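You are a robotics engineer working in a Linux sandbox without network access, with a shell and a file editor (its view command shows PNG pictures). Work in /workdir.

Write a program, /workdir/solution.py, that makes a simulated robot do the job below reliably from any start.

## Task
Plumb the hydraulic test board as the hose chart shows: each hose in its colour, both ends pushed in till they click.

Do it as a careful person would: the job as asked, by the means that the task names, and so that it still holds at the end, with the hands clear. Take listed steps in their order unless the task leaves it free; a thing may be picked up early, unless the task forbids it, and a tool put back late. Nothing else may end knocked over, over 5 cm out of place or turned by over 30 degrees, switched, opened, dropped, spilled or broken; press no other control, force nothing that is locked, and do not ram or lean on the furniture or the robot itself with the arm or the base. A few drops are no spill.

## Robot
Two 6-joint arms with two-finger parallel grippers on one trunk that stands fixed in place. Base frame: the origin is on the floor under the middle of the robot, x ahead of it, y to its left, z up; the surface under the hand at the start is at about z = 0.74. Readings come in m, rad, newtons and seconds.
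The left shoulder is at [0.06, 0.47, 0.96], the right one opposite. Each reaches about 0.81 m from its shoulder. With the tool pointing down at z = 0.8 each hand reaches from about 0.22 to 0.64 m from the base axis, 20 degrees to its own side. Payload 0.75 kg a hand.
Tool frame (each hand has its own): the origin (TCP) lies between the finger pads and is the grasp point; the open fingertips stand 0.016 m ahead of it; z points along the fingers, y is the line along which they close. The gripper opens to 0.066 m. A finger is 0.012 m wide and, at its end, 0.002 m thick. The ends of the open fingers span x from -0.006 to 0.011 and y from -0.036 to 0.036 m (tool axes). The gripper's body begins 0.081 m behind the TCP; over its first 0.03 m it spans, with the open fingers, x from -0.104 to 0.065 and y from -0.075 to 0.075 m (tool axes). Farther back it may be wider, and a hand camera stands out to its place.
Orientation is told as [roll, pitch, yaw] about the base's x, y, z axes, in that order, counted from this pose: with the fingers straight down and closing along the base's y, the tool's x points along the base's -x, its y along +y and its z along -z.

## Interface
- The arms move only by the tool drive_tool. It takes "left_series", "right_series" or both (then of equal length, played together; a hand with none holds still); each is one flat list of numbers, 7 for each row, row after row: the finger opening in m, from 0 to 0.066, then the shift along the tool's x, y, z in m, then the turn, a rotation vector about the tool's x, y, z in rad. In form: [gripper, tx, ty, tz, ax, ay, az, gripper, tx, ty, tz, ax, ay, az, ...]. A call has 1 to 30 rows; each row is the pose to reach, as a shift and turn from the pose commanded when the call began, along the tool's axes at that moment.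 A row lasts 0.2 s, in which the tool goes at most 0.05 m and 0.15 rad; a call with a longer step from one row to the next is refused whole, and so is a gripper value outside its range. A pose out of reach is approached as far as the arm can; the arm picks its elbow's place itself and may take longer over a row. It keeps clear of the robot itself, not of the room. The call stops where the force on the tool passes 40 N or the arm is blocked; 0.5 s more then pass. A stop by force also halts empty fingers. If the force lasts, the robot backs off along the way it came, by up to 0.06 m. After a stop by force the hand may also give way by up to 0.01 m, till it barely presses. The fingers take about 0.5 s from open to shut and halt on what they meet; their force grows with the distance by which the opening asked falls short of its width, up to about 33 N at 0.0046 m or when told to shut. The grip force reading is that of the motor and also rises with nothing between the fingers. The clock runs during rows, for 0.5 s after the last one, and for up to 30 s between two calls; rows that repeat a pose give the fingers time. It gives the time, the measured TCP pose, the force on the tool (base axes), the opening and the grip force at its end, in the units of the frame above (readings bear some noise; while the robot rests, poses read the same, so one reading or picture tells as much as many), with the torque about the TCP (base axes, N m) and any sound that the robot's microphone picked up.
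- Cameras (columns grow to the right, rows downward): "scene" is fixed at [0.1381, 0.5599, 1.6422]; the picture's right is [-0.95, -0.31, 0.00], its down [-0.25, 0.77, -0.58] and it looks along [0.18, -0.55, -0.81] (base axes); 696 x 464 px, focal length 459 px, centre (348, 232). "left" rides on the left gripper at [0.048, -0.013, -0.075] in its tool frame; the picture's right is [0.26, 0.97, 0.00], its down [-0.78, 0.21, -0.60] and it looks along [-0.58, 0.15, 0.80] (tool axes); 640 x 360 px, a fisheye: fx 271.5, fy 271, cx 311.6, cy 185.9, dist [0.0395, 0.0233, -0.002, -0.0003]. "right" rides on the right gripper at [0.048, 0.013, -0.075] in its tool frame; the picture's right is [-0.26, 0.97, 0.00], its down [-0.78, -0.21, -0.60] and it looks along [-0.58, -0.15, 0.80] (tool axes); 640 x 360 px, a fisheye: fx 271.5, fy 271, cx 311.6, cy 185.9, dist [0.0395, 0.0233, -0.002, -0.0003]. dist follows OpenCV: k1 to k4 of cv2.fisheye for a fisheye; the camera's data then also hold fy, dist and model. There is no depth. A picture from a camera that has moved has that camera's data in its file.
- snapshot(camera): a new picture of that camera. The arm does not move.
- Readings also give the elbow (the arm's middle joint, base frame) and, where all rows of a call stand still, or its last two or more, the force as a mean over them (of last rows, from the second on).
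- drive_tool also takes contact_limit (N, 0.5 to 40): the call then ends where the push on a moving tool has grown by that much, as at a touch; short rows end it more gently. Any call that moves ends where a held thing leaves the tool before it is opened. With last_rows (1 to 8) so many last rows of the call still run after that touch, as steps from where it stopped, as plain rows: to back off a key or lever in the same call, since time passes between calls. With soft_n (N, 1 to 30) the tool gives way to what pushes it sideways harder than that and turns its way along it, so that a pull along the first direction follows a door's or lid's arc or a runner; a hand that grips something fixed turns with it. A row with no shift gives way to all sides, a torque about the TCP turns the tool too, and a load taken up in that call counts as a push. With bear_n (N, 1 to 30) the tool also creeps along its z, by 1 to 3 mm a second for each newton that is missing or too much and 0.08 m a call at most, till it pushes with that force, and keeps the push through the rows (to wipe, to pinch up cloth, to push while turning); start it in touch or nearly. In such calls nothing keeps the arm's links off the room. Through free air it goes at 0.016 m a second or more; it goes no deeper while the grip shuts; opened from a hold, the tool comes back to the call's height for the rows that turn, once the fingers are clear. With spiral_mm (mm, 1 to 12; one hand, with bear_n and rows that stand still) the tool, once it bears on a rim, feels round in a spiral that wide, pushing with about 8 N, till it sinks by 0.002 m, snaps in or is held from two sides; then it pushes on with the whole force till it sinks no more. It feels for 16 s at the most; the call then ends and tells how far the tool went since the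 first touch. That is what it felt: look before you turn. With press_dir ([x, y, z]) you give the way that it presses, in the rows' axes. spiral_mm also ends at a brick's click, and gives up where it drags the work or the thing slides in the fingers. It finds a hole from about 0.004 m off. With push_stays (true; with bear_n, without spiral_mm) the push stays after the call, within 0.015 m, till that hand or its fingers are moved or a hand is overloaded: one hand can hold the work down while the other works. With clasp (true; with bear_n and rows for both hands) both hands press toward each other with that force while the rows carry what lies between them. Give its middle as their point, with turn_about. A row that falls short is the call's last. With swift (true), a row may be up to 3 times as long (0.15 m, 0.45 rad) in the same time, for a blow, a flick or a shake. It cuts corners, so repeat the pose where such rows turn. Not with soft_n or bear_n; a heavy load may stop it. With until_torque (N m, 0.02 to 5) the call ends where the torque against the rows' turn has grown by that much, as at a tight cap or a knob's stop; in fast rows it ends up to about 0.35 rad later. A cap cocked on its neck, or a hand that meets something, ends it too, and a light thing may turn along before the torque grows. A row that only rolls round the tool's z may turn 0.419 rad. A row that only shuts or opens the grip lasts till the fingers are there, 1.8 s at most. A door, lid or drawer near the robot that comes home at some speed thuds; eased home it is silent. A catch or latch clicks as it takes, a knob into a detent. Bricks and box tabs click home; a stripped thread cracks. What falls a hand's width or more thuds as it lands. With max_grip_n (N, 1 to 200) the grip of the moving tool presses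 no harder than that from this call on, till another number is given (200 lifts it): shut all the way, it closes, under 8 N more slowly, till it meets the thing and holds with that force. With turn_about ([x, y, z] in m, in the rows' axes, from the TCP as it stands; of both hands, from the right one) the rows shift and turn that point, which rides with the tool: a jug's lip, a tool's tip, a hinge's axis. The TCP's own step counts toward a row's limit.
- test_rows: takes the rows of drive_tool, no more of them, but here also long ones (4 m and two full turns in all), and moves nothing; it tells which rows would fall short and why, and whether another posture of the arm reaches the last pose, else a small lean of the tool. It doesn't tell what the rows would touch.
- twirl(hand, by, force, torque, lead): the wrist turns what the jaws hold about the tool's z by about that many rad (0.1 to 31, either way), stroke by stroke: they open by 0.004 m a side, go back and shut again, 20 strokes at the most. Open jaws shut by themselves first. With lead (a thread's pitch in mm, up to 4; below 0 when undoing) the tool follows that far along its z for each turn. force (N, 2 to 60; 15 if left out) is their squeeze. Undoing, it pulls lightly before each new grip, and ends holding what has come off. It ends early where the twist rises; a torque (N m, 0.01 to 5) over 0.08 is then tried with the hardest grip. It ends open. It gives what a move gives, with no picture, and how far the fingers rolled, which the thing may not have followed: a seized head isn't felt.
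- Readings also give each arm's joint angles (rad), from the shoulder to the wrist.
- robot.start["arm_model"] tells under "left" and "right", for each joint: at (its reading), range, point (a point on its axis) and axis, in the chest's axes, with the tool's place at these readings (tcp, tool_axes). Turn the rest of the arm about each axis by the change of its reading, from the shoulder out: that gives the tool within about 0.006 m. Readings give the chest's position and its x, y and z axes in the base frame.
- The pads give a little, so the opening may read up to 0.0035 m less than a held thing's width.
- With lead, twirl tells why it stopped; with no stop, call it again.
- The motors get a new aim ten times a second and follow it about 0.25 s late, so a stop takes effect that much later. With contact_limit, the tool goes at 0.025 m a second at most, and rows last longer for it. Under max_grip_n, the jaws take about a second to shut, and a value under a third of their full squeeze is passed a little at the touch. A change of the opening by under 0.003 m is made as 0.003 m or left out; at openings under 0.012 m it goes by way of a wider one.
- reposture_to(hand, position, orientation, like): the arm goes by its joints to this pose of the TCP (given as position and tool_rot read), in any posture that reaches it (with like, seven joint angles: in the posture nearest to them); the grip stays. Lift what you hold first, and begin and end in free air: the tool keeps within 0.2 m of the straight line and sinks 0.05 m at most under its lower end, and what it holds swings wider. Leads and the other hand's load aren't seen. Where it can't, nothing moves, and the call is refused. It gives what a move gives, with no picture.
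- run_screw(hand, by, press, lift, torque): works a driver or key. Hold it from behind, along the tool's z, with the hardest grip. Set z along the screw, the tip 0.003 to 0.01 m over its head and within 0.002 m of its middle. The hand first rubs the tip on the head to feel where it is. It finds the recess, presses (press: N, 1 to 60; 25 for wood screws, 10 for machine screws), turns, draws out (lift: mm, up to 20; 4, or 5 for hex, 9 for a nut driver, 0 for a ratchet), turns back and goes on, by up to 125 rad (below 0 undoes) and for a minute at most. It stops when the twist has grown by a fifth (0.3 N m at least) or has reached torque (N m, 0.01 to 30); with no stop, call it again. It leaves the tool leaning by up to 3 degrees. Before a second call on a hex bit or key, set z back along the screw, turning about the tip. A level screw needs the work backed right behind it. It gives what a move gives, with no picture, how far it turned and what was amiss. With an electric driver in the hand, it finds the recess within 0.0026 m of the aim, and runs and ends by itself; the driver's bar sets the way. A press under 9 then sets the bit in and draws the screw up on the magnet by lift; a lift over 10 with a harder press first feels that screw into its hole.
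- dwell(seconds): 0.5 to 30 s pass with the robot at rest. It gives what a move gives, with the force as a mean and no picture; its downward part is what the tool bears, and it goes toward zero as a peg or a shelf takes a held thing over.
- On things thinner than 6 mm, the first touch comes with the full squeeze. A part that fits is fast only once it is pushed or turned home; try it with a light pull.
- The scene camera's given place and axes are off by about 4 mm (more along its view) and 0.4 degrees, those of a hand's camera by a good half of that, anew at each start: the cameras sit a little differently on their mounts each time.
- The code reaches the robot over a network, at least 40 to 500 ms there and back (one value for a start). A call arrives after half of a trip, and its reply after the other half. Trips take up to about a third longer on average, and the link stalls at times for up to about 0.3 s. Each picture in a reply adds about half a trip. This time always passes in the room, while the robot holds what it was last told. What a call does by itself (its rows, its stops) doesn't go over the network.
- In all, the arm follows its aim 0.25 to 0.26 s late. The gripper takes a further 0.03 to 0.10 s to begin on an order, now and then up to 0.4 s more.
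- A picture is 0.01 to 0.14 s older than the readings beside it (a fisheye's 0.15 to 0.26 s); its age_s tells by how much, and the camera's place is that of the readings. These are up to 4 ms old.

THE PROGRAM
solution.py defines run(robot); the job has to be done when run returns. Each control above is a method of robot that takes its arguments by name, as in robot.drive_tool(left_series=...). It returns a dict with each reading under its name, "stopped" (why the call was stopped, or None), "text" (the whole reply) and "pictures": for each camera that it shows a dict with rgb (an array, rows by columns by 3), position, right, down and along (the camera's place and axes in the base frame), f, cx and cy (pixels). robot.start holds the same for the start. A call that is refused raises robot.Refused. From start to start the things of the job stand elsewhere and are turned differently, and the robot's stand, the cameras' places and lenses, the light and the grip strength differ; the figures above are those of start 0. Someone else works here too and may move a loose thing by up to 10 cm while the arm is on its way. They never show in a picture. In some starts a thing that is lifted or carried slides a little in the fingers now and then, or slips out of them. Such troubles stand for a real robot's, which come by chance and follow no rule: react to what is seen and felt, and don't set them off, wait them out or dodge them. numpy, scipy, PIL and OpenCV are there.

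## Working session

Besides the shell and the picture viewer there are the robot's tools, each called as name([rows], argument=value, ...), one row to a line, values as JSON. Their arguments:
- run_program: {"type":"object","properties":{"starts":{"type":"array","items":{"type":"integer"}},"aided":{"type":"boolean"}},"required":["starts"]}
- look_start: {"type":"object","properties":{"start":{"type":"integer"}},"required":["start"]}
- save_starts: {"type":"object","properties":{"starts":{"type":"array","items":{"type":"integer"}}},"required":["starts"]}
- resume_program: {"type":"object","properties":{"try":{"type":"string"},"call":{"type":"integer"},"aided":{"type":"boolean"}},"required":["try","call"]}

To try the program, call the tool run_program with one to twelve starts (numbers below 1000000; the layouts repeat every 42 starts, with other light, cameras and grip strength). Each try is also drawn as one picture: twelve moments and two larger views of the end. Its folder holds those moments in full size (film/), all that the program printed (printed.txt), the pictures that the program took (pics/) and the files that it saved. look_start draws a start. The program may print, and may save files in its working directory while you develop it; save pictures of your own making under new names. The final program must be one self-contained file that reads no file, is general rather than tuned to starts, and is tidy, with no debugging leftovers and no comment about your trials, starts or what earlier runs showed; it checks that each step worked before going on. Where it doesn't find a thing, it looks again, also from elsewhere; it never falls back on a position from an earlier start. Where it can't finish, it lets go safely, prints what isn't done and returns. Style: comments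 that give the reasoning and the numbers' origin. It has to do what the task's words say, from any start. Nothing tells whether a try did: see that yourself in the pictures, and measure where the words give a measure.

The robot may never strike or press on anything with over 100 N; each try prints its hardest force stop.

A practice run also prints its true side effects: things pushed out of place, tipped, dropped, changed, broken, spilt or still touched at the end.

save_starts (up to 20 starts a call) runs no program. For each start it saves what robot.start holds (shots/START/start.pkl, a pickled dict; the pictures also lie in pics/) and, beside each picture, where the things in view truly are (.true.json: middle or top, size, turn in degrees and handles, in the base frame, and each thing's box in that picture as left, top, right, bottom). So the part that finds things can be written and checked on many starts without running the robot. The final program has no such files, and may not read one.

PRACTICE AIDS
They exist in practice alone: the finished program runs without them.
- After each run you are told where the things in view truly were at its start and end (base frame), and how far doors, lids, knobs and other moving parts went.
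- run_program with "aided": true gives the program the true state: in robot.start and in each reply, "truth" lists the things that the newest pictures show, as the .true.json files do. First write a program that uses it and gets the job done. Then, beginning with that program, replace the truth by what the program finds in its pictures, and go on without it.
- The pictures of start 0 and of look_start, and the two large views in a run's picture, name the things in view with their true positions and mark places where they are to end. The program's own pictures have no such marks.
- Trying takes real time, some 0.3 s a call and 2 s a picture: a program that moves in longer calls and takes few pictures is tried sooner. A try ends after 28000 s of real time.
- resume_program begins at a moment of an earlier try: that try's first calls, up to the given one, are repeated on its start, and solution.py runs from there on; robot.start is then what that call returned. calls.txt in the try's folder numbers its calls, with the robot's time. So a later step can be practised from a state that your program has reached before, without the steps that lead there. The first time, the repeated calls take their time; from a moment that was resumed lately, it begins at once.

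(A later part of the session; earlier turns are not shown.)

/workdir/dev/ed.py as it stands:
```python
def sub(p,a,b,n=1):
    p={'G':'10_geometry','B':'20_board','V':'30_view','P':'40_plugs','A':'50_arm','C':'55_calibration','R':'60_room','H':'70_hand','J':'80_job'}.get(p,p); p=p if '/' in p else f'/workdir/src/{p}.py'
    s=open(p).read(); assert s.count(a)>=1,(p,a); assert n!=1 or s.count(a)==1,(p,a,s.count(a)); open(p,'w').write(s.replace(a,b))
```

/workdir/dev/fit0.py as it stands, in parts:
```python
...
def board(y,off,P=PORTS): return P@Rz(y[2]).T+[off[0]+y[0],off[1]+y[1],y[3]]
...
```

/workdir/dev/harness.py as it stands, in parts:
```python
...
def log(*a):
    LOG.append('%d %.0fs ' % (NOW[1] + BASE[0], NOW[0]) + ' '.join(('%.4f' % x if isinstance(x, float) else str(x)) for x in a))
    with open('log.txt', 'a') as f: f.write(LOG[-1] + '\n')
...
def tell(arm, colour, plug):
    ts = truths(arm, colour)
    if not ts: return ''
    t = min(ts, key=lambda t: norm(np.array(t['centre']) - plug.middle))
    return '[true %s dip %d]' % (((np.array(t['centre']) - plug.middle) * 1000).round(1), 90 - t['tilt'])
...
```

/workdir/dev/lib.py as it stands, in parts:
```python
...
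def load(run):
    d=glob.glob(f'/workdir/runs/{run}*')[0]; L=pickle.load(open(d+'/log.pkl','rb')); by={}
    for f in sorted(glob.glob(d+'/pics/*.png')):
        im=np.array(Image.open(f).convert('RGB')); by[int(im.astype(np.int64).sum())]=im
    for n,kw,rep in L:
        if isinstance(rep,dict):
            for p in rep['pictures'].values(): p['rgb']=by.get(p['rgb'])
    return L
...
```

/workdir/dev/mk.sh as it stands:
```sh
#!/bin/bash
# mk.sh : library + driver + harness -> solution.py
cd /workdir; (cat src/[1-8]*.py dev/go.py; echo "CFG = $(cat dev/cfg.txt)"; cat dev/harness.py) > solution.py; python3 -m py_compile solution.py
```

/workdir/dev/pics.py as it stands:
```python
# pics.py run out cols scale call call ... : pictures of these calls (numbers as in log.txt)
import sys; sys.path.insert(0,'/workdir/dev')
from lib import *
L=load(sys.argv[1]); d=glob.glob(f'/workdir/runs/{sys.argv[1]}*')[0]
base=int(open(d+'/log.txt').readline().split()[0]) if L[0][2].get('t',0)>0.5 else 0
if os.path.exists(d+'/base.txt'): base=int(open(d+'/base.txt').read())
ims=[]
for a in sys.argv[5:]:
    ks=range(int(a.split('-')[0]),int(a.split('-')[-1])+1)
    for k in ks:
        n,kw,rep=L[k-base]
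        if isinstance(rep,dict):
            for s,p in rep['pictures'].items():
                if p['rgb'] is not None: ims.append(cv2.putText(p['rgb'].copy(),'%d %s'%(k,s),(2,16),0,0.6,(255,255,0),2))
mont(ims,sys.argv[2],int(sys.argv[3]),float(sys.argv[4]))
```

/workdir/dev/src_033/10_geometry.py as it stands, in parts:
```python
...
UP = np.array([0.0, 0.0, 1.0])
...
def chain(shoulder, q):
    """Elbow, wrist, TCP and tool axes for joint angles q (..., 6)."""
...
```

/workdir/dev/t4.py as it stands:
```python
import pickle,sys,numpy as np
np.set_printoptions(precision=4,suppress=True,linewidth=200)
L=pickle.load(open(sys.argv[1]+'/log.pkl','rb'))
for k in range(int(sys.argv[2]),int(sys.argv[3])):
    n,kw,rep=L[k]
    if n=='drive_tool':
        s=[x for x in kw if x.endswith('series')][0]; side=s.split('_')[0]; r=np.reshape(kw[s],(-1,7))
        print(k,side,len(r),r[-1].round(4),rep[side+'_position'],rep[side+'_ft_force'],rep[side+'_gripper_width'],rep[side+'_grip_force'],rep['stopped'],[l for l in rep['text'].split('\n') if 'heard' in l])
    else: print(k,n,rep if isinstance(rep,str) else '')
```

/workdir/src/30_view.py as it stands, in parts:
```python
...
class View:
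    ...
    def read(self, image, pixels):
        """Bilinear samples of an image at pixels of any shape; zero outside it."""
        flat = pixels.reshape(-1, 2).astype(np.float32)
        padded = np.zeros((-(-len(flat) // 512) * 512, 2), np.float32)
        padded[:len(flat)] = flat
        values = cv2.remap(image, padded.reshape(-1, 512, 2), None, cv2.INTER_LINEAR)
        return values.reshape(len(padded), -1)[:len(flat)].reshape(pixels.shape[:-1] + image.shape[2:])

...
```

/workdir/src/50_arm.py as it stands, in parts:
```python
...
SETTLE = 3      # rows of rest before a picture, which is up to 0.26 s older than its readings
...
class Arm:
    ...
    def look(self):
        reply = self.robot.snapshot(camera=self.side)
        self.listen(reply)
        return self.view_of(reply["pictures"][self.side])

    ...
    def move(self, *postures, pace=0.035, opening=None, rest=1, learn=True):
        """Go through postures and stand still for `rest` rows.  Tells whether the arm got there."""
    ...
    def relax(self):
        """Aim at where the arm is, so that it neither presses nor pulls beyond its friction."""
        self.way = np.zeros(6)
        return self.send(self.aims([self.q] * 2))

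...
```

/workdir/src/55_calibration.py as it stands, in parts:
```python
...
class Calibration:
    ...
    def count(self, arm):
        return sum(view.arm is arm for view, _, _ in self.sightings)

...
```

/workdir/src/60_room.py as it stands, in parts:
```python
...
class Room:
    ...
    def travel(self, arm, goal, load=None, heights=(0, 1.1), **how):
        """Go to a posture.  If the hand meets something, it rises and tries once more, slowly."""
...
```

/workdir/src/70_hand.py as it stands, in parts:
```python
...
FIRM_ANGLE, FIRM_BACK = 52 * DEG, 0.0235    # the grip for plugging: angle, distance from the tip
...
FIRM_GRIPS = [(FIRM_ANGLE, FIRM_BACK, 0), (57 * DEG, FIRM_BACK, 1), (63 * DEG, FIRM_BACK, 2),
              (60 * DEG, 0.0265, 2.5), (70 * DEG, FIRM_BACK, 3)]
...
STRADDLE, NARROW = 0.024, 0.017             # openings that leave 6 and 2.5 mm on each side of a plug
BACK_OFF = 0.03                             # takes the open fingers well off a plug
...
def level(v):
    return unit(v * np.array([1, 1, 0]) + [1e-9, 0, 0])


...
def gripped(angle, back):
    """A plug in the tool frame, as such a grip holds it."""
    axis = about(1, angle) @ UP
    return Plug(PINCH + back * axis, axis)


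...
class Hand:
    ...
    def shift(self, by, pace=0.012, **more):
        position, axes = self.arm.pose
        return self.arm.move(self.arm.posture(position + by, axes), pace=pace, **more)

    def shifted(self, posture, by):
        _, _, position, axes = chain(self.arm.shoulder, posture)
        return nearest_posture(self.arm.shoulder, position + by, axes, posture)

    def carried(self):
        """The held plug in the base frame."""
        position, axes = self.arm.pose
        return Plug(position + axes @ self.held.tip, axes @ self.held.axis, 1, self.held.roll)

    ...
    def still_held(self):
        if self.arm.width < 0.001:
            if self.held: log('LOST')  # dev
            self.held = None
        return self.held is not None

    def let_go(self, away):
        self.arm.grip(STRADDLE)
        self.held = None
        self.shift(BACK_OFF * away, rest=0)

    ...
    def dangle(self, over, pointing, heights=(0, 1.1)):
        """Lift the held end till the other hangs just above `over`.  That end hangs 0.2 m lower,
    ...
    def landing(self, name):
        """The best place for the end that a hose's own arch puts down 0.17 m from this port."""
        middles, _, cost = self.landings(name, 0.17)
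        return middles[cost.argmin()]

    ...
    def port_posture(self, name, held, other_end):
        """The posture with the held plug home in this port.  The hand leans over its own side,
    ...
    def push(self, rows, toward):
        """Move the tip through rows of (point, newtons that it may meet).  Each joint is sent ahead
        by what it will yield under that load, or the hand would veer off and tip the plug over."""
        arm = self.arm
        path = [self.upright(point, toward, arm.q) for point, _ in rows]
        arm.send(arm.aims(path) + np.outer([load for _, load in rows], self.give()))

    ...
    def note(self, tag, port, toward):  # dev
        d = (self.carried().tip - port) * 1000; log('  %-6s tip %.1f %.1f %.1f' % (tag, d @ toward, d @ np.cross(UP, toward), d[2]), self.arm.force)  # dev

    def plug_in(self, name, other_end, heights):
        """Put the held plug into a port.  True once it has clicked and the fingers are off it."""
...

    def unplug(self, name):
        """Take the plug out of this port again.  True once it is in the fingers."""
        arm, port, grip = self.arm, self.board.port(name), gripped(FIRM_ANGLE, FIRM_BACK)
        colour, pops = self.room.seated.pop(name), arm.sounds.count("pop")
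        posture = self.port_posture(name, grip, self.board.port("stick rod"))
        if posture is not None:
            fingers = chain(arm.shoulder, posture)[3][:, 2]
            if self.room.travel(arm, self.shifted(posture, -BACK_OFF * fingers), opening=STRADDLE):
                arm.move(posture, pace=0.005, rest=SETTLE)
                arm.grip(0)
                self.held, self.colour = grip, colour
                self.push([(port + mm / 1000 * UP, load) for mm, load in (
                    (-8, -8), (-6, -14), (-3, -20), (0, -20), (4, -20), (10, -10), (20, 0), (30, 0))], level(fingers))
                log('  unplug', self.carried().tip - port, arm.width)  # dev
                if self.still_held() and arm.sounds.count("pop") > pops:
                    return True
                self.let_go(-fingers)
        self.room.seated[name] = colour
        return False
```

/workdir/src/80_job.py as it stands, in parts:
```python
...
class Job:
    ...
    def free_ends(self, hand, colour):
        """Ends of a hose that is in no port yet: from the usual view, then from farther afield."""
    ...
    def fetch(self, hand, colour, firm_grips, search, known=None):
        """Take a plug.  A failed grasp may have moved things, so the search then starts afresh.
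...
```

```bash
cd /workdir; python3 dev/t4.py runs/036_start9 293 303; python3 dev/t4.py runs/036_start14 268 273; python3 - <<'P'
import pickle,numpy as np
L=pickle.load(open('/workdir/runs/036_start9/log.pkl','rb'))
print(L[298][2]['text']); print(np.reshape(L[298][1]['left_series'],(-1,7)).round(4))
for k in range(186,len(L)):
    r=L[k][2]
    if isinstance(r,dict) and r.get('pictures'):
        t=[t for t in r.get('truth',[]) if t['name']=='green hose end' and abs(t['centre'][0]-0.3)<0.005 and abs(t['centre'][1]+0.005)<0.005]
        if t: print(k,t[0]['centre'],t[0]['tilt'],end=' | ')
P
python3 dev/pics.py 036_start9 v/a.png 3 0.7 191 194 196 198 200 304
```

```text
293 left 12 [ 0.024  -0.0393  0.0564 -0.0084  0.0346 -0.5009  1.1147] [0.3011, -0.0207, 0.8457] [4.7, -13.0, -5.6] 0.024 0.1 None []
294 reposture_to 
295 left 8 [ 0.024   0.0337  0.0216 -0.0033  0.2141 -0.0441  0.431 ] [0.3088, 0.0319, 0.8247] [-0.7, -2.1, 3.7] 0.024 0.1 None []
296 left 10 [ 0.024  -0.0018  0.0013  0.0315 -0.0052 -0.001  -0.009 ] [0.3123, 0.0096, 0.8043] [-4.4, 8.0, 4.9] 0.024 0.1 None []
297 left 2 [ 0.     -0.0053  0.0014 -0.0041 -0.0024 -0.0083  0.0037] [0.311, 0.0079, 0.8046] [-3.1, 5.3, 0.8] 0.0122 31.1 None []
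298 left 8 [ 0.     -0.035  -0.0009 -0.0268 -0.0015 -0.0087  0.0128] [0.3105, 0.008, 0.807] [1.1, 0.4, -0.2] 0.0121 31.2 stopped in row 7 (left hand): the force on the tool passed its limit at 40 N (the readings are from after the stop); the commanded pose is now the measured one []
299 left 2 [ 0.024  -0.0128  0.0036 -0.003  -0.0081 -0.0231  0.0084] [0.3106, 0.0071, 0.808] [-1.6, 0.5, -7.4] 0.0241 0.1 None []
300 left 3 [ 0.024  -0.006   0.0008 -0.0335  0.001  -0.0105  0.0046] [0.3128, 0.0252, 0.8364] [5.7, -9.0, -8.7] 0.0241 0.0 None []
301 left 3 [ 0.066   0.0003  0.0108 -0.0211 -0.1965  0.1235 -0.0579] [0.3227, 0.044, 0.851] [7.9, -8.6, -6.6] 0.066 0.0 None []
302 reposture_to 
268 left 27 [ 0.024  -0.1006  0.1262  0.03    0.4092 -0.7568  1.5481] [0.3052, 0.0889, 0.8195] [1.0, -1.7, 3.7] 0.024 0.0 None []
269 left 10 [ 0.024  -0.0037 -0.0043  0.0311  0.0136 -0.0032 -0.0078] [0.328, 0.0785, 0.8006] [-4.3, 6.2, 5.3] 0.024 0.1 None []
270 left 2 [ 0.     -0.0047 -0.0004 -0.0034  0.0005 -0.0089 -0.0014] [0.3294, 0.0791, 0.8006] [-0.3, -0.9, -2.2] 0.0112 29.8 None []
271 left 8 [ 0.     -0.0322 -0.0004 -0.0282  0.003  -0.0011 -0.0027] [0.3297, 0.0813, 0.8397] [3.2, -8.5, -8.4] 0.0108 29.9 None ['heard: pop']
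272 left 24 [ 0.     -0.1789  0.3218 -0.0361 -0.3564  0.3691 -0.3374] [0.5451, 0.3431, 0.9904] [0.6, -0.6, 4.4] 0.0108 30.4 None []
t: 609.3
left_position: [0.3105, 0.008, 0.807]
left_tool_rot: [0.021, -0.899, -1.471]
left_ft_force: [1.1, 0.4, -0.2]
left_torque: [-0.07, 0.08, -0.21]
left_gripper_width: 0.0121
left_grip_force: 31.2
left_joint angles: [0.927, 0.579, 0.0, 1.96, -1.082, -0.454, 0.677]
left_elbow: [0.1889, 0.299, 1.1789]
right_position: [0.3365, -0.4215, 0.9835]
right_tool_rot: [-0.007, -0.044, 0.002]
right_ft_force: [0.9, 0.0, -0.8]
right_torque: [0.0, 0.02, -0.03]
right_gripper_width: 0.066
right_grip_force: 0.0
right_joint angles: [0.183, -0.248, 0.0, 2.096, -0.016, 1.253, 0.187]
right_elbow: [0.0441, -0.4731, 1.2651]
left joints allow a turn about the tool's z of: [3.665, -2.269]
chest position: [0.0, -0.0001, 0.9598]
chest axes: [[1.0, 0.0, 0.0], [0.0, 1.0, 0.0], [0.0, 0.0, 1.0]]
stops so far: 1, the hardest at 40 N
stopped in row 7 (left hand): the force on the tool passed its limit at 40 N (the readings are from after the stop); the commanded pose is now the measured one
[[ 0.     -0.0132 -0.0004 -0.0028  0.0007 -0.0326  0.0051]
 [ 0.     -0.0298  0.0023 -0.0098 -0.0072 -0.0569  0.025 ]
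 [ 0.     -0.0423  0.0038 -0.0146 -0.0103 -0.0792  0.0302]
 [ 0.     -0.0446  0.0037 -0.0166 -0.0101 -0.0793  0.0302]
 [ 0.     -0.0477  0.0036 -0.0193 -0.01   -0.0795  0.0301]
 [ 0.     -0.0356  0.0012 -0.0185 -0.0052 -0.0431  0.0214]
 [ 0.     -0.0269 -0.0011 -0.0205 -0.001  -0.0075  0.0129]
 [ 0.     -0.035  -0.0009 -0.0268 -0.0015 -0.0087  0.0128]]
191 [0.3, -0.005, 0.789] 0 | 193 [0.3, -0.005, 0.789] 0 | 196 [0.3, -0.005, 0.789] 0 | 198 [0.3, -0.005, 0.789] 0 | 200 [0.3, -0.005, 0.789] 0 | 207 [0.3, -0.005, 0.789] 0 | 209 [0.3, -0.005, 0.789] 0 | 211 [0.3, -0.005, 0.789] 0 | 213 [0.3, -0.005, 0.789] 0 | 217 [0.3, -0.005, 0.789] 0 | 224 [0.3, -0.005, 0.789] 0 | 226 [0.3, -0.005, 0.789] 0 | 228 [0.3, -0.005, 0.789] 0 | 230 [0.3, -0.005, 0.789] 0 | 232 [0.3, -0.005, 0.789] 0 | 239 [0.3, -0.005, 0.789] 0 | 241 [0.3, -0.005, 0.789] 0 | 243 [0.3, -0.005, 0.789] 0 | 246 [0.3, -0.005, 0.789] 0 | 248 [0.3, -0.005, 0.789] 0 | 250 [0.3, -0.005, 0.789] 0 | 253 [0.3, -0.005, 0.789] 0 | 256 [0.3, -0.005, 0.789] 0 | 258 [0.3, -0.005, 0.789] 0 | 260 [0.3, -0.005, 0.789] 0 | 262 [0.3, -0.005, 0.789] 0 | 264 [0.3, -0.005, 0.789] 0 | 266 [0.3, -0.005, 0.789] 0 | 268 [0.3, -0.005, 0.789] 0 | 270 [0.3, -0.005, 0.789] 0 | 272 [0.3, -0.005, 0.789] 0 | 274 [0.3, -0.005, 0.789] 0 | 276 [0.3, -0.005, 0.789] 0 | 278 [0.3, -0.005, 0.789] 0 | 280 [0.3, -0.005, 0.789] 0 | 282 [0.3, -0.005, 0.789] 0 | 284 [0.3, -0.005, 0.789] 0 | 286 [0.3, -0.005, 0.789] 0 | 288 [0.3, -0.005, 0.789] 0 | 290 [0.3, -0.005, 0.789] 0 | 292 [0.3, -0.005, 0.789] 0 | 304 [0.3, -0.006, 0.792] 2 | 306 [0.3, -0.006, 0.792] 2 | 308 [0.3, -0.006, 0.792] 2 | 310 [0.3, -0.006, 0.792] 2 | 312 [0.3, -0.006, 0.792] 2 | 318 [0.3, -0.006, 0.792] 2 | 320 [0.3, -0.006, 0.792] 2 | 322 [0.3, -0.006, 0.792] 2 | 324 [0.3, -0.006, 0.792]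 2 | 328 [0.3, -0.006, 0.792] 2 | 336 [0.3, -0.006, 0.792] 2 | 338 [0.3, -0.006, 0.792] 2 | 340 [0.3, -0.006, 0.792] 2 | 342 [0.3, -0.006, 0.792] 2 | 349 [0.3, -0.006, 0.792] 2 | 359 [0.3, -0.006, 0.792] 2 | 361 [0.3, -0.006, 0.792] 2 | 363 [0.3, -0.006, 0.792] 2 | 365 [0.3, -0.006, 0.792] 2 | 369 [0.3, -0.006, 0.792] 2 | 377 [0.3, -0.006, 0.792] 2 | 387 [0.3, -0.006, 0.792] 2 | 389 [0.3, -0.006, 0.792] 2 | 391 [0.3, -0.006, 0.792] 2 | 393 [0.3, -0.006, 0.792] 2 | 395 [0.3, -0.006, 0.792] 2 | 402 [0.3, -0.006, 0.792] 2 | 419 [0.3, -0.006, 0.792] 2 | 427 [0.3, -0.006, 0.792] 2 | 429 [0.3, -0.006, 0.792] 2 | 431 [0.3, -0.006, 0.792] 2 | 433 [0.3, -0.006, 0.792] 2 | 438 [0.3, -0.006, 0.792] 2 | 446 [0.3, -0.006, 0.792] 2 | 448 [0.3, -0.006, 0.792] 2 | 450 [0.3, -0.006, 0.792] 2 | 452 [0.3, -0.006, 0.792] 2 | 456 [0.3, -0.006, 0.792] 2 | 464 [0.3, -0.006, 0.792] 2 | 474 [0.3, -0.006, 0.792] 2 | 476 [0.3, -0.006, 0.792] 2 | 479 [0.3, -0.006, 0.792] 2 | 481 [0.3, -0.006, 0.792] 2 | 485 [0.3, -0.006, 0.792] 2 | 492 [0.3, -0.006, 0.792] 2 | 503 [0.3, -0.006, 0.792] 2 | 505 [0.3, -0.006, 0.792] 2 | 507 [0.3, -0.006, 0.792] 2 | 509 [0.3, -0.006, 0.792] 2 | 513 [0.3, -0.006, 0.792] 2 | 521 [0.3, -0.006, 0.792] 2 | 531 [0.3, -0.006, 0.792] 2 | 533 [0.3, -0.006, 0.792] 2 | 535 [0.3, -0.006, 0.792] 2 | 537 [0.3, -0.006, 0.792] 2 | 539 [0.3, -0.006, 0.792] 2 | 546 [0.3, -0.006, 0.792] 2 | 556 [0.3, -0.006, 0.792] 2 | 558 [0.3, -0.006, 0.792] 2 | 560 [0.3, -0.006, 0.792] 2 | 562 [0.3, -0.006, 0.792] 2 | 564 [0.3, -0.006, 0.792] 2 | 572 [0.3, -0.006, 0.792] 2 | 587 [0.3, -0.006, 0.792] 2 | 596 [0.3, -0.006, 0.792] 2 | 598 [0.3, -0.006, 0.792] 2 | 600 [0.3, -0.006, 0.792] 2 | 604 [0.3, -0.006, 0.792] 2 | 612 [0.3, -0.006, 0.792] 2 | 622 [0.3, -0.006, 0.792] 2 | 624 [0.3, -0.006, 0.792] 2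 | 626 [0.3, -0.006, 0.792] 2 | 628 [0.3, -0.006, 0.792] 2 | 630 [0.3, -0.006, 0.792] 2 | 637 [0.3, -0.006, 0.792] 2 | 648 [0.3, -0.006, 0.792] 2 | 650 [0.3, -0.006, 0.792] 2 | 652 [0.3, -0.006, 0.792] 2 | 654 [0.3, -0.006, 0.792] 2 | 658 [0.3, -0.006, 0.792] 2 | 666 [0.3, -0.006, 0.792] 2 | 676 [0.3, -0.006, 0.792] 2 | 678 [0.3, -0.006, 0.792] 2 | 680 [0.3, -0.006, 0.792] 2 | 682 [0.3, -0.005, 0.792] 2 | 684 [0.3, -0.005, 0.792] 2 | 691 [0.3, -0.005, 0.792] 1 | 701 [0.3, -0.005, 0.792] 1 | 703 [0.3, -0.005, 0.792] 1 | 705 [0.3, -0.005, 0.792] 1 | 707 [0.3, -0.005, 0.792] 1 | 709 [0.3, -0.005, 0.792] 1 | 717 [0.3, -0.005, 0.792] 1 | 727 [0.3, -0.005, 0.792] 1 | 729 [0.3, -0.005, 0.792] 1 | 731 [0.3, -0.005, 0.792] 1 | 733 [0.3, -0.005, 0.792] 1 | 735 [0.3, -0.005, 0.792] 1 | 742 [0.3, -0.005, 0.792] 1 | 752 [0.3, -0.005, 0.792] 1 | 754 [0.3, -0.005, 0.792] 1 | 756 [0.3, -0.005, 0.792] 1 | 758 [0.3, -0.005, 0.792] 1 | 760 [0.3, -0.005, 0.792] 1 | 768 [0.3, -0.005, 0.792] 1 | 778 [0.3, -0.005, 0.792] 1 | 780 [0.3, -0.005, 0.792] 1 | 782 [0.3, -0.005, 0.792] 1 | 784 [0.3, -0.005, 0.792] 1 | 788 [0.3, -0.005, 0.792] 1 | 795 [0.3, -0.005, 0.792] 1 | 806 [0.3, -0.005, 0.792] 1 | 808 [0.3, -0.005, 0.792] 1 | 811 [0.3, -0.005, 0.792] 1 | 813 [0.3, -0.005, 0.792] 1 | 
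```

View /workdir/v/a.png

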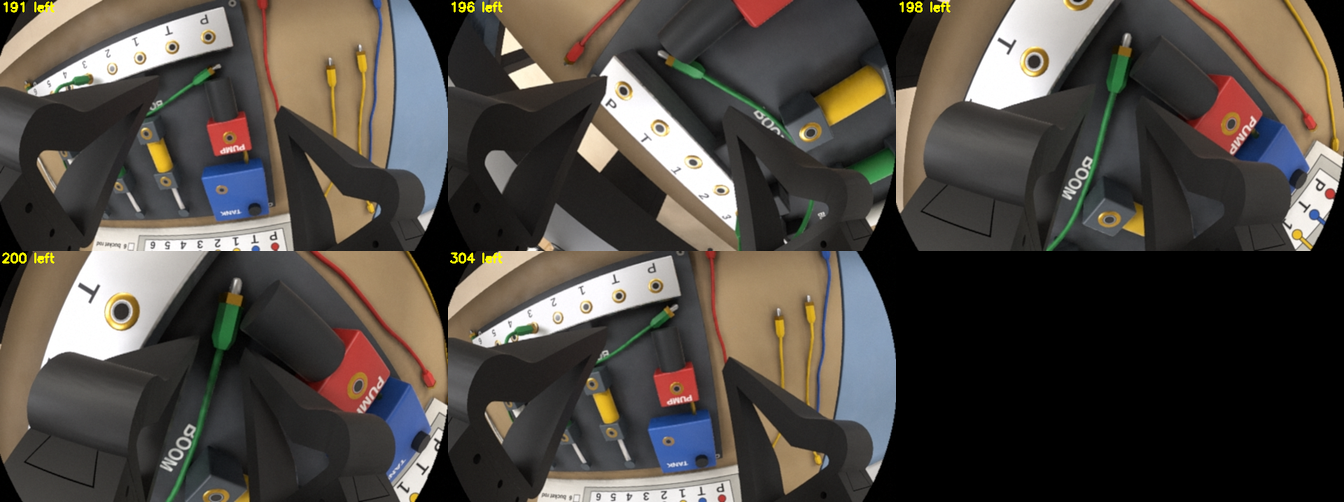

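```bash
cd /workdir/dev; python3 - <<'P'
from ed import sub
sub('H',"""        for lift in (0.001, 0.004, 0.008, 0.016):
""","""        for lift in (0.001, 0.004, 0.008, 0.016, 0.03, 0.045):      # where the fingers have no room lower down
""")
P
cat >> go.py <<'P'
def pull_test(job, hand, colour, names):
    arm = hand.arm
    job.fetch(hand, colour, FIRM_GRIPS[:1], lambda: job.free_ends(hand, colour))
    hand.dangle(hand.landing(names[0]), hand.carried().axis)
    for k, name in enumerate(names):
        log('== test', name)
        if not hand.plug_in(name, hand.landing(name), (0, 1.1) if k else (0, 0)): log('NOT IN'); return
        port, grip = job.board.port(name), gripped(FIRM_ANGLE, FIRM_BACK)
        job.room.seated.pop(name); pops = arm.sounds.count('pop')
        posture = hand.port_posture(name, grip, job.board.port("stick rod"))
        fingers = chain(arm.shoulder, posture)[3][:, 2]; toward = level(fingers)
        job.room.travel(arm, hand.shifted(posture, -BACK_OFF * fingers), opening=STRADDLE)
        arm.move(posture, pace=0.005, rest=SETTLE); arm.grip(0); hand.held = grip
        hand.note('grip', port, toward)
        tip = hand.carried().tip
        for load in (8, 12, 15, 18, 21, 24, 27, 27, 27):
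            hand.push([(tip + 0.002 * UP, -load)] * 3, toward)
            hand.note('pull%d' % load, port, toward)
            if arm.sounds.count('pop') > pops: break
        hand.shift(0.02 * UP, rest=SETTLE); arm.look()
        hand.note('out', port, toward); log('  ', tell(arm, colour, hand.carried()))
        if arm.sounds.count('pop') == pops: return
P
cat > cfg.txt <<'P'
{'limit':2100,'do':{11:'pull_test(job, job.hands[0], "red", ["3","2","1","T","P","pump"])', 15:'pull_test(job, job.hands[1], "green", ["4","5","6","bucket base","stick rod","bucket rod"])'}}
P
bash mk.sh
```

```text
(no output)
```

run_program(starts=[11,15], aided=true)

```text
start 11: the program ran to its end; ended at 179 s after 88 calls; force stops 0; side effects: hose red a is still touched; picture: runs/037_start11/film.png
truly, at the start (base frame, m): red hose middle [0.405, 0.179, 0.743]; red hose end middle [0.259, 0.181, 0.746], turned -90.0 degrees; red hose end middle [0.552, 0.18, 0.746], turned -90.0 degrees; blue hose middle [0.462, -0.332, 0.743]; blue hose end middle [0.315, -0.336, 0.746], turned -88.0 degrees; blue hose end middle [0.608, -0.324, 0.746], turned -88.0 degrees; yellow hose middle [0.41, 0.222, 0.743]; yellow hose end middle [0.264, 0.222, 0.746], turned -91.0 degrees; yellow hose end middle [0.556, 0.218, 0.746], turned -91.0 degrees; yellow hose middle [0.401, -0.363, 0.743]; yellow hose end middle [0.255, -0.37, 0.746], turned -88.0 degrees; yellow hose end middle [0.547, -0.36, 0.746], turned -88.0 degrees; green hose middle [0.471, 0.283, 0.743]; green hose end middle [0.325, 0.274, 0.746], turned -86.0 degrees; green hose end middle [0.616, 0.296, 0.746], turned -86.0 degrees; green hose middle [0.409, -0.248, 0.743]
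truly, at the end (base frame, m): red hose middle [0.358, 0.048, 0.816]; red hose end middle [0.298, -0.015, 0.82], turned -116.0 degrees; red hose end middle [0.386, 0.167, 0.749], turned 19.0 degrees; blue hose middle [0.462, -0.332, 0.743]; blue hose end middle [0.315, -0.336, 0.746], turned -88.0 degrees; blue hose end middle [0.608, -0.324, 0.746], turned -88.0 degrees; yellow hose middle [0.41, 0.222, 0.743]; yellow hose end middle [0.264, 0.222, 0.746], turned -91.0 degrees; yellow hose end middle [0.556, 0.218, 0.746], turned -91.0 degrees; yellow hose middle [0.401, -0.363, 0.743]; yellow hose end middle [0.255, -0.37, 0.746], turned -88.0 degrees; yellow hose end middle [0.547, -0.36, 0.746], turned -88.0 degrees; green hose middle [0.471, 0.283, 0.743]; green hose end middle [0.325, 0.274, 0.746], turned -86.0 degrees; green hose end middle [0.616, 0.296, 0.746], turned -86.0 degrees; green hose middle [0.409, -0.248, 0.743]

start 15: the program ran to its end; ended at 246 s after 104 calls; force stops 1, the hardest at 40 N; side effects: hose green a is still touched; picture: runs/037_start15/film.png
truly, at the start (base frame, m): red hose middle [0.41, 0.222, 0.743]; red hose end middle [0.264, 0.224, 0.746], turned -90.0 degrees; red hose end middle [0.556, 0.224, 0.746], turned -91.0 degrees; blue hose middle [0.397, -0.289, 0.743]; blue hose end middle [0.25, -0.291, 0.746], turned -88.0 degrees; blue hose end middle [0.543, -0.283, 0.746], turned -88.0 degrees; yellow hose middle [0.501, 0.305, 0.744]; yellow hose end middle [0.364, 0.256, 0.746], turned -72.0 degrees; yellow hose end middle [0.641, 0.348, 0.746], turned -74.0 degrees; yellow hose middle [0.455, -0.324, 0.743]; yellow hose end middle [0.31, -0.309, 0.746], turned -97.0 degrees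; yellow hose end middle [0.6, -0.343, 0.746], turned -97.0 degrees; green hose middle [0.423, 0.275, 0.746]; green hose end middle [0.285, 0.319, 0.746], turned -97.0 degrees; green hose end middle [0.547, 0.2, 0.746], turned -126.0 degrees; green hose middle [0.475, -0.217, 0.743]
truly, at the end (base frame, m): red hose middle [0.41, 0.222, 0.743]; red hose end middle [0.264, 0.224, 0.746], turned -90.0 degrees; red hose end middle [0.556, 0.224, 0.746], turned -91.0 degrees; blue hose middle [0.397, -0.289, 0.743]; blue hose end middle [0.543, -0.283, 0.746], turned -88.0 degrees; yellow hose middle [0.501, 0.305, 0.744]; yellow hose end middle [0.364, 0.256, 0.746], turned -72.0 degrees; yellow hose end middle [0.641, 0.348, 0.746], turned -74.0 degrees; yellow hose middle [0.455, -0.324, 0.743]; yellow hose end middle [0.6, -0.343, 0.746], turned -97.0 degrees; green hose middle [0.423, 0.275, 0.746]; green hose end middle [0.285, 0.319, 0.746], turned -97.0 degrees; green hose end middle [0.547, 0.2, 0.746], turned -126.0 degrees; green hose middle [0.372, -0.098, 0.809]; green hose end middle [0.296, -0.082, 0.815], turned -10.0 degrees; green hose end middle [0.396, -0.199, 0.747], turned -112.0 degrees
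```

```bash
cd /workdir; for r in 037_start11 037_start15; do grep -v "rings\|tap \|near ends\|close look\|above" runs/$r/log.txt | cut -c1-170; done
```

```text
18 40s left [ 0.9 -0.3  1.1 -1.5 -0.6 -0.   0.7 -1.9 -1.3 -0.1 -0.   0.   0.4 -0.1  1.6] [ 0.2986 -0.0353  0.0043] [1.007 1.    0.991]
35 79s right [ 0.4 -0.2 -0.2  0.3 -1.1 -1.1  0.3  0.2  0.5  0.1 -0.3 -0.  -0.4 -0.  -2.1] [ 0.3013 -0.0339  0.0096] [0.939 1.007 1.062]
36 81s [0.19 0.1  0.27 0.27 0.21 0.37 0.4  0.35 0.18 0.2  0.21 0.23 0.13 0.23]
36 81s   ck
47 101s   picked mid [0.2583 0.1828 0.7445] az 180 dip 0 s 0.80 [true [ 0.7 -1.8  1.5] dip 0] miss [-0.2  0.   0.6] theta 51.8 back 23.9 n 0.8 y 0.3 w 0.0121
49 106s   dangle mid [0.2311 0.1171 0.9677] az 180 dip 20 s 1.00 [-0.97  0.27  1.51 -0.26  1.54 -0.94]
49 106s == test 3
49 106s   port 3 az -85 [-1.    0.67  1.79  1.18 -0.4  -0.83]
54 114s   hold: slide 0.0 score 0.51 w 0.0121 [true [-2.1 -0.6 -1.1] dip 87]
58 125s HEARD snap
58 125s   push   tip 1.5 0.1 -10.0 [-4.4  5.6 24.1]
64 133s   grip   tip 0.4 0.5 -7.6 [-0.9  1.3 -0.2]
65 134s   pull8  tip 0.1 0.6 -7.4 [  1.5  -3.5 -14.9]
66 136s   pull12 tip 0.4 0.4 -5.9 [  2.8  -3.9 -16.5]
67 137s   pull15 tip 0.8 0.6 -4.9 [  2.    1.2 -19.4]
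68 138s   pull18 tip 2.3 0.9 -3.5 [  8.2  -9.7 -22.2]
69 139s HEARD pop
69 139s   pull21 tip 12.6 4.5 24.9 [ 1.4 -0.5 -6.9]
71 141s   out    tip 11.1 3.1 41.9 [ 5.5 -8.5 -9.2]
71 141s    [true [-2.3 -1.2 -1.9] dip 85]
71 141s == test 2
71 141s   port 2 az -85 [-0.95  0.61  1.93  1.08 -0.47 -0.68]
74 144s   hold: slide 0.5 score 0.60 w 0.0121 [true [-1.5 -0.8 -1. ] dip 82]
83 170s   push   tip 6.2 0.5 -5.8 [-5.7  5.7 28.5]
84 173s   rock   tip 4.6 0.4 -6.3 [  6.3 -15.1  10.6]
85 176s   rock   tip 4.5 0.3 -6.3 [  6.9 -12.2  10.8]
88 179s   hold: slide -2.5 score 0.55 w 0.0105 [true [-1.8 -0.9  1.5] dip 80]
88 179s NOT IN
88 179s END
88 179s real 358 cpu 6
18 43s left [-0.1  0.2  0.1  3.9 -1.7 -1.7 -0.1  1.7 -0.3  0.2 -0.  -0.   0.  -0.   0.8] [0.3142 0.0219 0.0205] [0.938 1.011 1.065]
35 86s right [ 0.3  0.6  0.4 -2.9  0.2 -4.3  1.4 -0.9 -1.4  0.1  0.1 -0.   0.4  1.5  1.8] [ 0.3005  0.013  -0.009 ] [0.961 1.    1.042]
36 90s [0.16 0.18 0.25 0.18 0.38 0.28 0.23 0.3  0.38 0.41 0.49 0.44 0.48]
36 90s   ck
47 110s   picked mid [ 0.3276 -0.2074  0.7439] az 176 dip -0 s 0.69 [true [2.4 1.4 2.1] dip 0] miss [-1.2 -0.8 -0.3] theta 52.0 back 24.3 n 0.7 y -0.8 w 0.0122
49 115s   dangle mid [ 0.217  -0.2075  0.9691] az 177 dip 20 s 1.00 [ 0.84 -0.    1.88  0.25  1.47  0.85]
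49 115s == test 4
49 115s   port 4 az 80 [ 0.89  0.51  2.16 -0.85 -0.54  0.44]
54 125s   hold: slide -0.5 score 0.38 w 0.0104 [true [ 1.3  2.6 -0.8] dip 87]
57 134s   push   tip 1.2 0.0 -5.4 [-6.7 -8.2 32.9]
58 136s HEARD snap
58 136s   rock   tip -2.9 0.1 -13.0 [ 6.9 14.2  8.2]
64 146s   grip   tip 2.0 1.5 -8.9 [-0.1  3.3  1. ]
65 148s   pull8  tip 1.7 1.5 -7.1 [  8.8  10.3 -16.4]
66 149s   pull12 tip 1.9 1.2 -6.4 [  7.9   8.2 -22.1]
67 151s   pull15 tip 2.2 1.3 -5.9 [ 0.8 -0.9 -9.9]
68 152s   pull18 tip 2.5 1.1 -3.6 [-2.1 -5.8 -8.3]
69 154s   pull21 tip 4.1 1.3 -2.8 [ -7.  -15.6  -8.3]
70 155s HEARD pop
70 155s   pull24 tip 12.2 -2.0 11.4 [-0.7 -1.4 -5.6]
72 157s   out    tip 11.8 -3.4 29.7 [ 6.8  6.8 -8.4]
72 157s    [true [ 0.  -2.3 -0.7] dip 84]
72 157s == test 5
72 157s   port 5 az 80 [ 0.81  0.47  2.28 -0.87 -0.61  0.38]
75 161s   hold: slide 0.0 score 0.41 w 0.0104 [true [ 0.8 -2.7 -0.4] dip 81]
83 186s   push   tip 7.2 -0.2 -3.8 [-10.7  -9.4  36. ]
84 189s STOPPED right joints allow a turn about the tool's z of: [2.443, -3.491] | stops so far: 1, the hardest at 40 N | stopped in row 9 (right hand): the force on the 
84 189s   rock   tip 7.7 -0.6 -4.5 [ 0.8 -2.2  4.5]
85 192s   rock   tip 6.7 -0.1 -4.3 [1.2 6.7 5.8]
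88 195s   hold: slide -1.5 score 0.48 w 0.0104 [true [-0.1 -2.6  0.4] dip 77]
104 246s NOT IN
104 246s END
104 246s real 522 cpu 7
```

```bash
cd /workdir/dev; python3 - <<'P'
import re
s=open('/workdir/src/70_hand.py').read()
i=s.index('    def unplug(self, name):')
s=s[:i]+'''    def unplug(self, name):
        """Take the plug out of this port again.  True once it is in the fingers."""
        arm, port, grip = self.arm, self.board.port(name), gripped(FIRM_ANGLE, FIRM_BACK)
        colour, pops = self.room.seated.pop(name), arm.sounds.count("pop")
        posture = self.port_posture(name, grip, self.board.port("stick rod"))
        if posture is not None:
            fingers = chain(arm.shoulder, posture)[3][:, 2]
            if self.room.travel(arm, self.shifted(posture, -BACK_OFF * fingers), opening=STRADDLE):
                arm.move(posture, pace=0.005, rest=SETTLE)
                arm.grip(0)
                self.held, self.colour = grip, colour
                tip = self.carried().tip
                for load in (10, 16, 20, 23, 26, 29, 29):   # the catch lets go at 20 to 25 N
                    self.push([(tip + 0.002 * UP, -load)] * 3, level(fingers))
                    self.note('pull', port, level(fingers))  # dev
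                    if arm.sounds.count("pop") > pops:
                        self.shift(0.02 * UP, rest=0, learn=False)
                        return self.still_held()
                # A pull that fails may still have drawn the plug up by some millimetres.
                self.push([(tip - 0.001 * UP, load) for load in (-10, 0, 12, 17, 22, 22)], level(fingers))
                self.note('back', port, level(fingers))  # dev
                arm.relax()
                self.let_go(-fingers)
        self.room.seated[name] = colour
        return False
'''
open('/workdir/src/70_hand.py','w').write(s)
s=open('go.py').read(); open('go.py','w').write(s[:s.index('def pull_test')])
P
grep -n "unplug" -B3 -A6 ../src/80_job.py
```

```text
195-                lambda: self.free_ends(hand, colour))
196-            if not self.fetch(hand, colour, hand.firm_grips(name), search, known):
197-                room.trailing = None
198:                if not (anchor and hand.unplug(anchor)):
199-                    break
200-                known = hand.park(0.29, heights=(1.0, 1.1))
201-                hand.set_down()
202-                continue
203-            if hand.firm and anchor:
204-                hand.plug_in(name, self.board.port(anchor), TETHERED)
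```

```bash
cd /workdir/dev; python3 - <<'P'
from ed import sub
sub('H',"""                self.push([(tip - 0.001 * UP, load) for load in (-10, 0, 12, 17, 22, 22)], level(fingers))
""","""                arm.relax()
                self.push([(tip - 0.001 * UP, load) for load in (0, 12, 17, 22, 22)], level(fingers))
""")
P
cat > m9.py <<'P'
import re,glob,sys,numpy as np
np.set_printoptions(precision=3,suppress=True,linewidth=200)
rows=[]
for d in sorted(glob.glob('/workdir/runs/0[3-9]*')):
    if int(d.split('/')[-1][:3])<int(sys.argv[1]): continue
    try: T=open(d+'/log.txt').read()
    except: continue
    m=re.search(r'right \[.*?\] \[(.*?)\]',T)
    if not m or 'DEVDROP' in T: continue
    B=np.array(m.group(1).split(),float)
    blocks=re.split(r'\n\d+ \d+s == ',T)
    for a,b in zip(blocks,blocks[1:]):
        if a.startswith('plug') and 'anchor None' in a.split('\n')[0] and 'HEARD snap' in a and b.startswith('plug'):
            f=lambda s:np.array(s.split(),float)
            land=f(re.search(r'landing \[(.*?)\]',a).group(1)); az=int(re.search(r' port .* az (\S+)',a).group(1))
            dg=re.search(r'dangle mid \[(.*?)\] az (\S+) dip (\S+)',a)
            c=re.search(r'close look mid \[(.*?)\] az (\S+) dip (\S+) s (\S+)',b)
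            name=a.split()[2]; out=1 if name in 'PT123' else -1
            p=f(c.group(1)); 
            print(d[-11:],name,'B',B[:2],'az %4d'%az,'land',(land-[B[0],B[1],0])[:2]*[1,out],'err',((p-land)*[1,out,1]),'paz %4d dip %3d s %s'%(int(c.group(2))*out,int(c.group(3)),c.group(4)),'dangle',((f(dg.group(1))-land)*[1,out,1])[:2],dg.group(2),dg.group(3),'LOOSE' if 'LOOSE' in b else '')
            if float(c.group(4))>0.55: rows.append([abs(az)>50,'PT123456'.index(name),*((p-land)*[1,out,1])[:2]])
r=np.array(rows)
for s in (0,1):
    k=r[:,0]==s; print('side' if s else 'front',k.sum(),r[k,2:].mean(0),r[k,2:].std(0))
    for n in range(8):
        kk=k&(r[:,1]==n)
        if kk.any(): print('   ','PT123456'[n],kk.sum(),r[kk,2:].mean(0),r[kk,2:].std(0))
P
python3 m9.py 33
```

```text
/033_start6 3 B [ 0.352 -0.032] az  -25 land [0.046 0.176] err [0.017 0.006 0.008] paz   89 dip  35 s 0.63 dangle [-0.096 -0.014] -172 20 
/033_start6 2 B [ 0.352 -0.032] az  -20 land [0.031 0.217] err [ 0.03  -0.001  0.002] paz  112 dip  19 s 0.71 dangle [-0.097  0.006] 176 20 
/033_start6 1 B [ 0.352 -0.032] az  -15 land [0.017 0.256] err [-0.041 -0.036  0.002] paz  134 dip  16 s 0.73 dangle [-0.096  0.014] 172 21 LOOSE
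/033_start6 T B [ 0.352 -0.032] az  -15 land [0.017 0.294] err [ 0.061 -0.026 -0.001] paz  103 dip   2 s 0.70 dangle [-0.098 -0.003] -177 20 
/033_start6 P B [ 0.352 -0.032] az  -15 land [0.016 0.332] err [ 0.066 -0.034 -0.   ] paz  101 dip   0 s 0.78 dangle [-0.099 -0.003] -177 20 LOOSE
/033_start6 4 B [ 0.352 -0.032] az   15 land [0.024 0.256] err [ 0.045 -0.04   0.001] paz  119 dip  15 s 0.71 dangle [-0.095  0.026] -166 20 
/033_start6 5 B [ 0.352 -0.032] az   15 land [0.052 0.288] err [ 0.049 -0.053  0.   ] paz  101 dip   4 s 0.74 dangle [-0.097  0.016] -172 20 
/033_start6 6 B [ 0.352 -0.032] az    5 land [0.025 0.331] err [ 0.066 -0.036 -0.001] paz  103 dip   1 s 0.82 dangle [-0.097 -0.004] 176 20 
/033_start7 3 B [ 0.345 -0.04 ] az  -25 land [0.05  0.175] err [0.005 0.007 0.006] paz   92 dip  36 s 0.63 dangle [-0.096  0.022] 167 20 
/033_start7 2 B [ 0.345 -0.04 ] az  -15 land [0.023 0.218] err [ 0.045 -0.023  0.004] paz  114 dip  25 s 0.63 dangle [-0.097  0.02 ] 169 20 
/033_start7 1 B [ 0.345 -0.04 ] az  -15 land [0.023 0.256] err [ 0.003 -0.254  0.033] paz  -32 dip  57 s 0.49 dangle [-0.099 -0.004] -177 20 
/033_start7 T B [ 0.345 -0.04 ] az  -15 land [0.023 0.294] err [ 0.051 -0.02   0.001] paz  102 dip   9 s 0.72 dangle [-0.09  -0.038] -157 20 
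/033_start7 P B [ 0.345 -0.04 ] az  -15 land [0.024 0.332] err [ 0.022 -0.044 -0.002] paz  119 dip  -1 s 0.76 dangle [-0.099  0.012] 173 21 LOOSE
/033_start7 4 B [ 0.345 -0.04 ] az   20 land [0.032 0.254] err [ 0.041 -0.045 -0.001] paz  117 dip  11 s 0.72 dangle [-0.097  0.019] -170 20 
/033_start7 5 B [ 0.345 -0.04 ] az   15 land [0.018 0.294] err [ 0.029 -0.056 -0.001] paz  124 dip   6 s 0.78 dangle [-0.097  0.018] -170 20 
/033_start7 6 B [ 0.345 -0.04 ] az   15 land [0.018 0.332] err [ 0.004 -0.085 -0.002] paz   90 dip   6 s 0.71 dangle [-0.1    0.001] 179 20 LOOSE
034_start10 3 B [0.306 0.071] az  -75 land [0.028 0.149] err [-0.006  0.022  0.01 ] paz  108 dip   1 s 0.74 dangle [-0.119 -0.   ] -166 20 
034_start10 2 B [0.306 0.071] az  -30 land [0.038 0.185] err [0.004 0.016 0.005] paz  125 dip  23 s 0.64 dangle [-0.121  0.048] 172 21 
034_start17 3 B [ 0.403 -0.036] az  -20 land [0.029 0.148] err [-0.003  0.036  0.006] paz  103 dip  36 s 0.62 dangle [-0.118  0.063] 166 20 
034_start17 2 B [ 0.403 -0.036] az  -25 land [0.04  0.184] err [-0.002  0.015  0.006] paz  105 dip  33 s 0.66 dangle [-0.119  0.017] -175 20 
034_start17 1 B [ 0.403 -0.036] az  -20 land [0.029 0.225] err [ 0.016  0.055 -0.001] paz   82 dip  -2 s 0.72 dangle [-0.083  0.123] 133 21 LOOSE
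034_start17 T B [ 0.403 -0.036] az  -15 land [0.017 0.265] err [-0.002  0.014 -0.001] paz  122 dip  -2 s 0.74 dangle [-0.124  0.023] -176 20 
034_start17 P B [ 0.403 -0.036] az  -15 land [0.017 0.302] err [ 0.007 -0.014 -0.001] paz  126 dip  -1 s 0.77 dangle [-0.125  0.039] 176 21 
034_start17 4 B [ 0.403 -0.036] az   15 land [0.018 0.227] err [ 0.005 -0.014  0.001] paz  142 dip   9 s 0.67 dangle [-0.123  0.043] -174 21 
034_start17 5 B [ 0.403 -0.036] az   15 land [0.018 0.265] err [ 0.018 -0.006 -0.001] paz  123 dip   3 s 0.82 dangle [-0.098  0.107] -142 21 
034_start17 6 B [ 0.403 -0.036] az   15 land [0.018 0.303] err [ 0.015 -0.058  0.001] paz  133 dip  14 s 0.76 dangle [0.12  0.075] -22 20 
035_start16 3 B [ 0.345 -0.087] az  -20 land [0.029 0.149] err [0.007 0.04  0.005] paz  104 dip  33 s 0.66 dangle [-0.123  0.031] 179 20 
035_start16 2 B [ 0.345 -0.087] az  -25 land [0.041 0.185] err [0.009 0.025 0.004] paz  108 dip  30 s 0.69 dangle [-0.119  0.052] 170 20 
035_start16 1 B [ 0.345 -0.087] az  -15 land [0.017 0.227] err [0.038 0.023 0.001] paz  112 dip  10 s 0.76 dangle [-0.115 -0.019] -157 20 
035_start16 T B [ 0.345 -0.087] az  -15 land [0.017 0.265] err [ 0.043  0.005 -0.001] paz  107 dip  -1 s 0.77 dangle [-0.125  0.03 ] 180 20 
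035_start16 P B [ 0.345 -0.087] az  -15 land [0.017 0.303] err [-0.001 -0.006 -0.001] paz  126 dip   1 s 0.80 dangle [-0.126  0.04 ] 176 20 
035_start16 4 B [ 0.345 -0.087] az   15 land [0.019 0.226] err [0.012 0.039 0.005] paz  104 dip  15 s 0.73 dangle [-0.126  0.03 ] -180 20 
035_start16 5 B [ 0.345 -0.087] az   15 land [0.019 0.264] err [ 0.109 -0.073  0.003] paz   97 dip  25 s 0.69 dangle [-0.123  0.052] -170 20 
035_start16 6 B [ 0.345 -0.087] az   15 land [0.02  0.302] err [0.049 0.034 0.   ] paz  101 dip  11 s 0.75 dangle [-0.005  0.156] -92 20 
036_start14 3 B [0.347 0.066] az  -20 land [0.028 0.149] err [0.017 0.04  0.004] paz  103 dip  28 s 0.65 dangle [-0.123  0.052] 170 20 
036_start14 2 B [0.347 0.066] az   -5 land [-0.02   0.188] err [ 0.129 -0.158  0.052] paz -106 dip  67 s 0.39 dangle [-0.132  0.034] 179 20 
036_start14 2 B [0.347 0.066] az   -5 land [-0.02   0.188] err [0.01  0.072 0.002] paz   91 dip  13 s 0.70 dangle [-0.083  0.132] 127 20 
036_start14 1 B [0.347 0.066] az  -15 land [0.083 0.205] err [0.022 0.031 0.001] paz   98 dip  15 s 0.72 dangle [-0.113  0.044] 172 20 
036_start14 T B [0.347 0.066] az  -10 land [0.003 0.265] err [ 0.038  0.002 -0.001] paz  115 dip   1 s 0.79 dangle [-0.125  0.028] -179 20 
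036_start14 P B [0.347 0.066] az  -10 land [0.015 0.302] err [ 0.025 -0.017 -0.001] paz  120 dip   2 s 0.76 dangle [-0.124  0.018] -174 21 
036_start14 4 B [0.347 0.066] az   15 land [0.02  0.226] err [ 0.024 -0.009 -0.   ] paz  128 dip  11 s 0.75 dangle [-0.12  0.06] -167 20 
036_start14 5 B [0.347 0.066] az   15 land [0.02  0.264] err [ 0.023 -0.014 -0.001] paz  119 dip   2 s 0.81 dangle [-0.119  0.068] -164 21 
036_start14 6 B [0.347 0.066] az   15 land [0.02  0.302] err [ 0.042 -0.002 -0.001] paz  108 dip   1 s 0.80 dangle [-0.124  0.032] -180 20 
/036_start9 3 B [0.298 0.012] az  -85 land [0.031 0.148] err [ 0.007 -0.028  0.011] paz  110 dip   1 s 0.69 dangle [-0.123  0.043] 175 20 LOOSE
/036_start9 2 B [0.298 0.012] az  -85 land [0.043 0.184] err [0.015 0.007 0.004] paz   96 dip  28 s 0.68 dangle [-0.119  0.029] -180 21 
/036_start9 1 B [0.298 0.012] az  -85 land [0.02  0.226] err [-0.042 -0.012  0.004] paz  111 dip  28 s 0.70 dangle [-0.123  0.033] 179 20 
/036_start9 T B [0.298 0.012] az  -85 land [0.02  0.264] err [ 0.028 -0.042 -0.001] paz   90 dip   5 s 0.74 dangle [-0.123  0.034] 179 20 
/036_start9 P B [0.298 0.012] az  -85 land [0.02  0.302] err [ 0.003 -0.04  -0.001] paz  101 dip   0 s 0.79 dangle [-0.124  0.027] -178 21 
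/036_start9 4 B [0.298 0.012] az  115 land [0.016 0.226] err [-0.001 -0.02   0.001] paz   92 dip  19 s 0.70 dangle [-0.12   0.062] -166 21 
/036_start9 5 B [0.298 0.012] az   85 land [0.015 0.264] err [ 0.035 -0.05   0.001] paz  102 dip  10 s 0.80 dangle [-0.124  0.026] 177 21 
/036_start9 6 B [0.298 0.012] az   90 land [0.015 0.302] err [ 0.005 -0.037  0.003] paz   78 dip  11 s 0.72 dangle [-0.118  0.067] -162 21 
front 40 [ 0.025 -0.006] [0.026 0.036]
    P 5 [ 0.024 -0.023] [0.023 0.014]
    T 5 [ 0.038 -0.005] [0.022 0.015]
    1 4 [0.009 0.018] [0.03  0.033]
    2 6 [0.016 0.017] [0.016 0.029]
    3 5 [0.009 0.026] [0.008 0.016]
    4 5 [ 0.025 -0.014] [0.016 0.03 ]
    5 5 [ 0.045 -0.041] [0.034 0.026]
    6 5 [ 0.035 -0.029] [0.023 0.042]
side 9 [ 0.005 -0.022] [0.021 0.023]
    P 1 [ 0.003 -0.04 ] [0. 0.]
    T 1 [ 0.028 -0.042] [0. 0.]
    1 1 [-0.042 -0.012] [0. 0.]
    2 1 [0.015 0.007] [0. 0.]
    3 2 [ 0.001 -0.003] [0.006 0.025]
    4 1 [-0.001 -0.02 ] [0. 0.]
    5 1 [ 0.035 -0.05 ] [0. 0.]
    6 1 [ 0.005 -0.037] [0. 0.]
```

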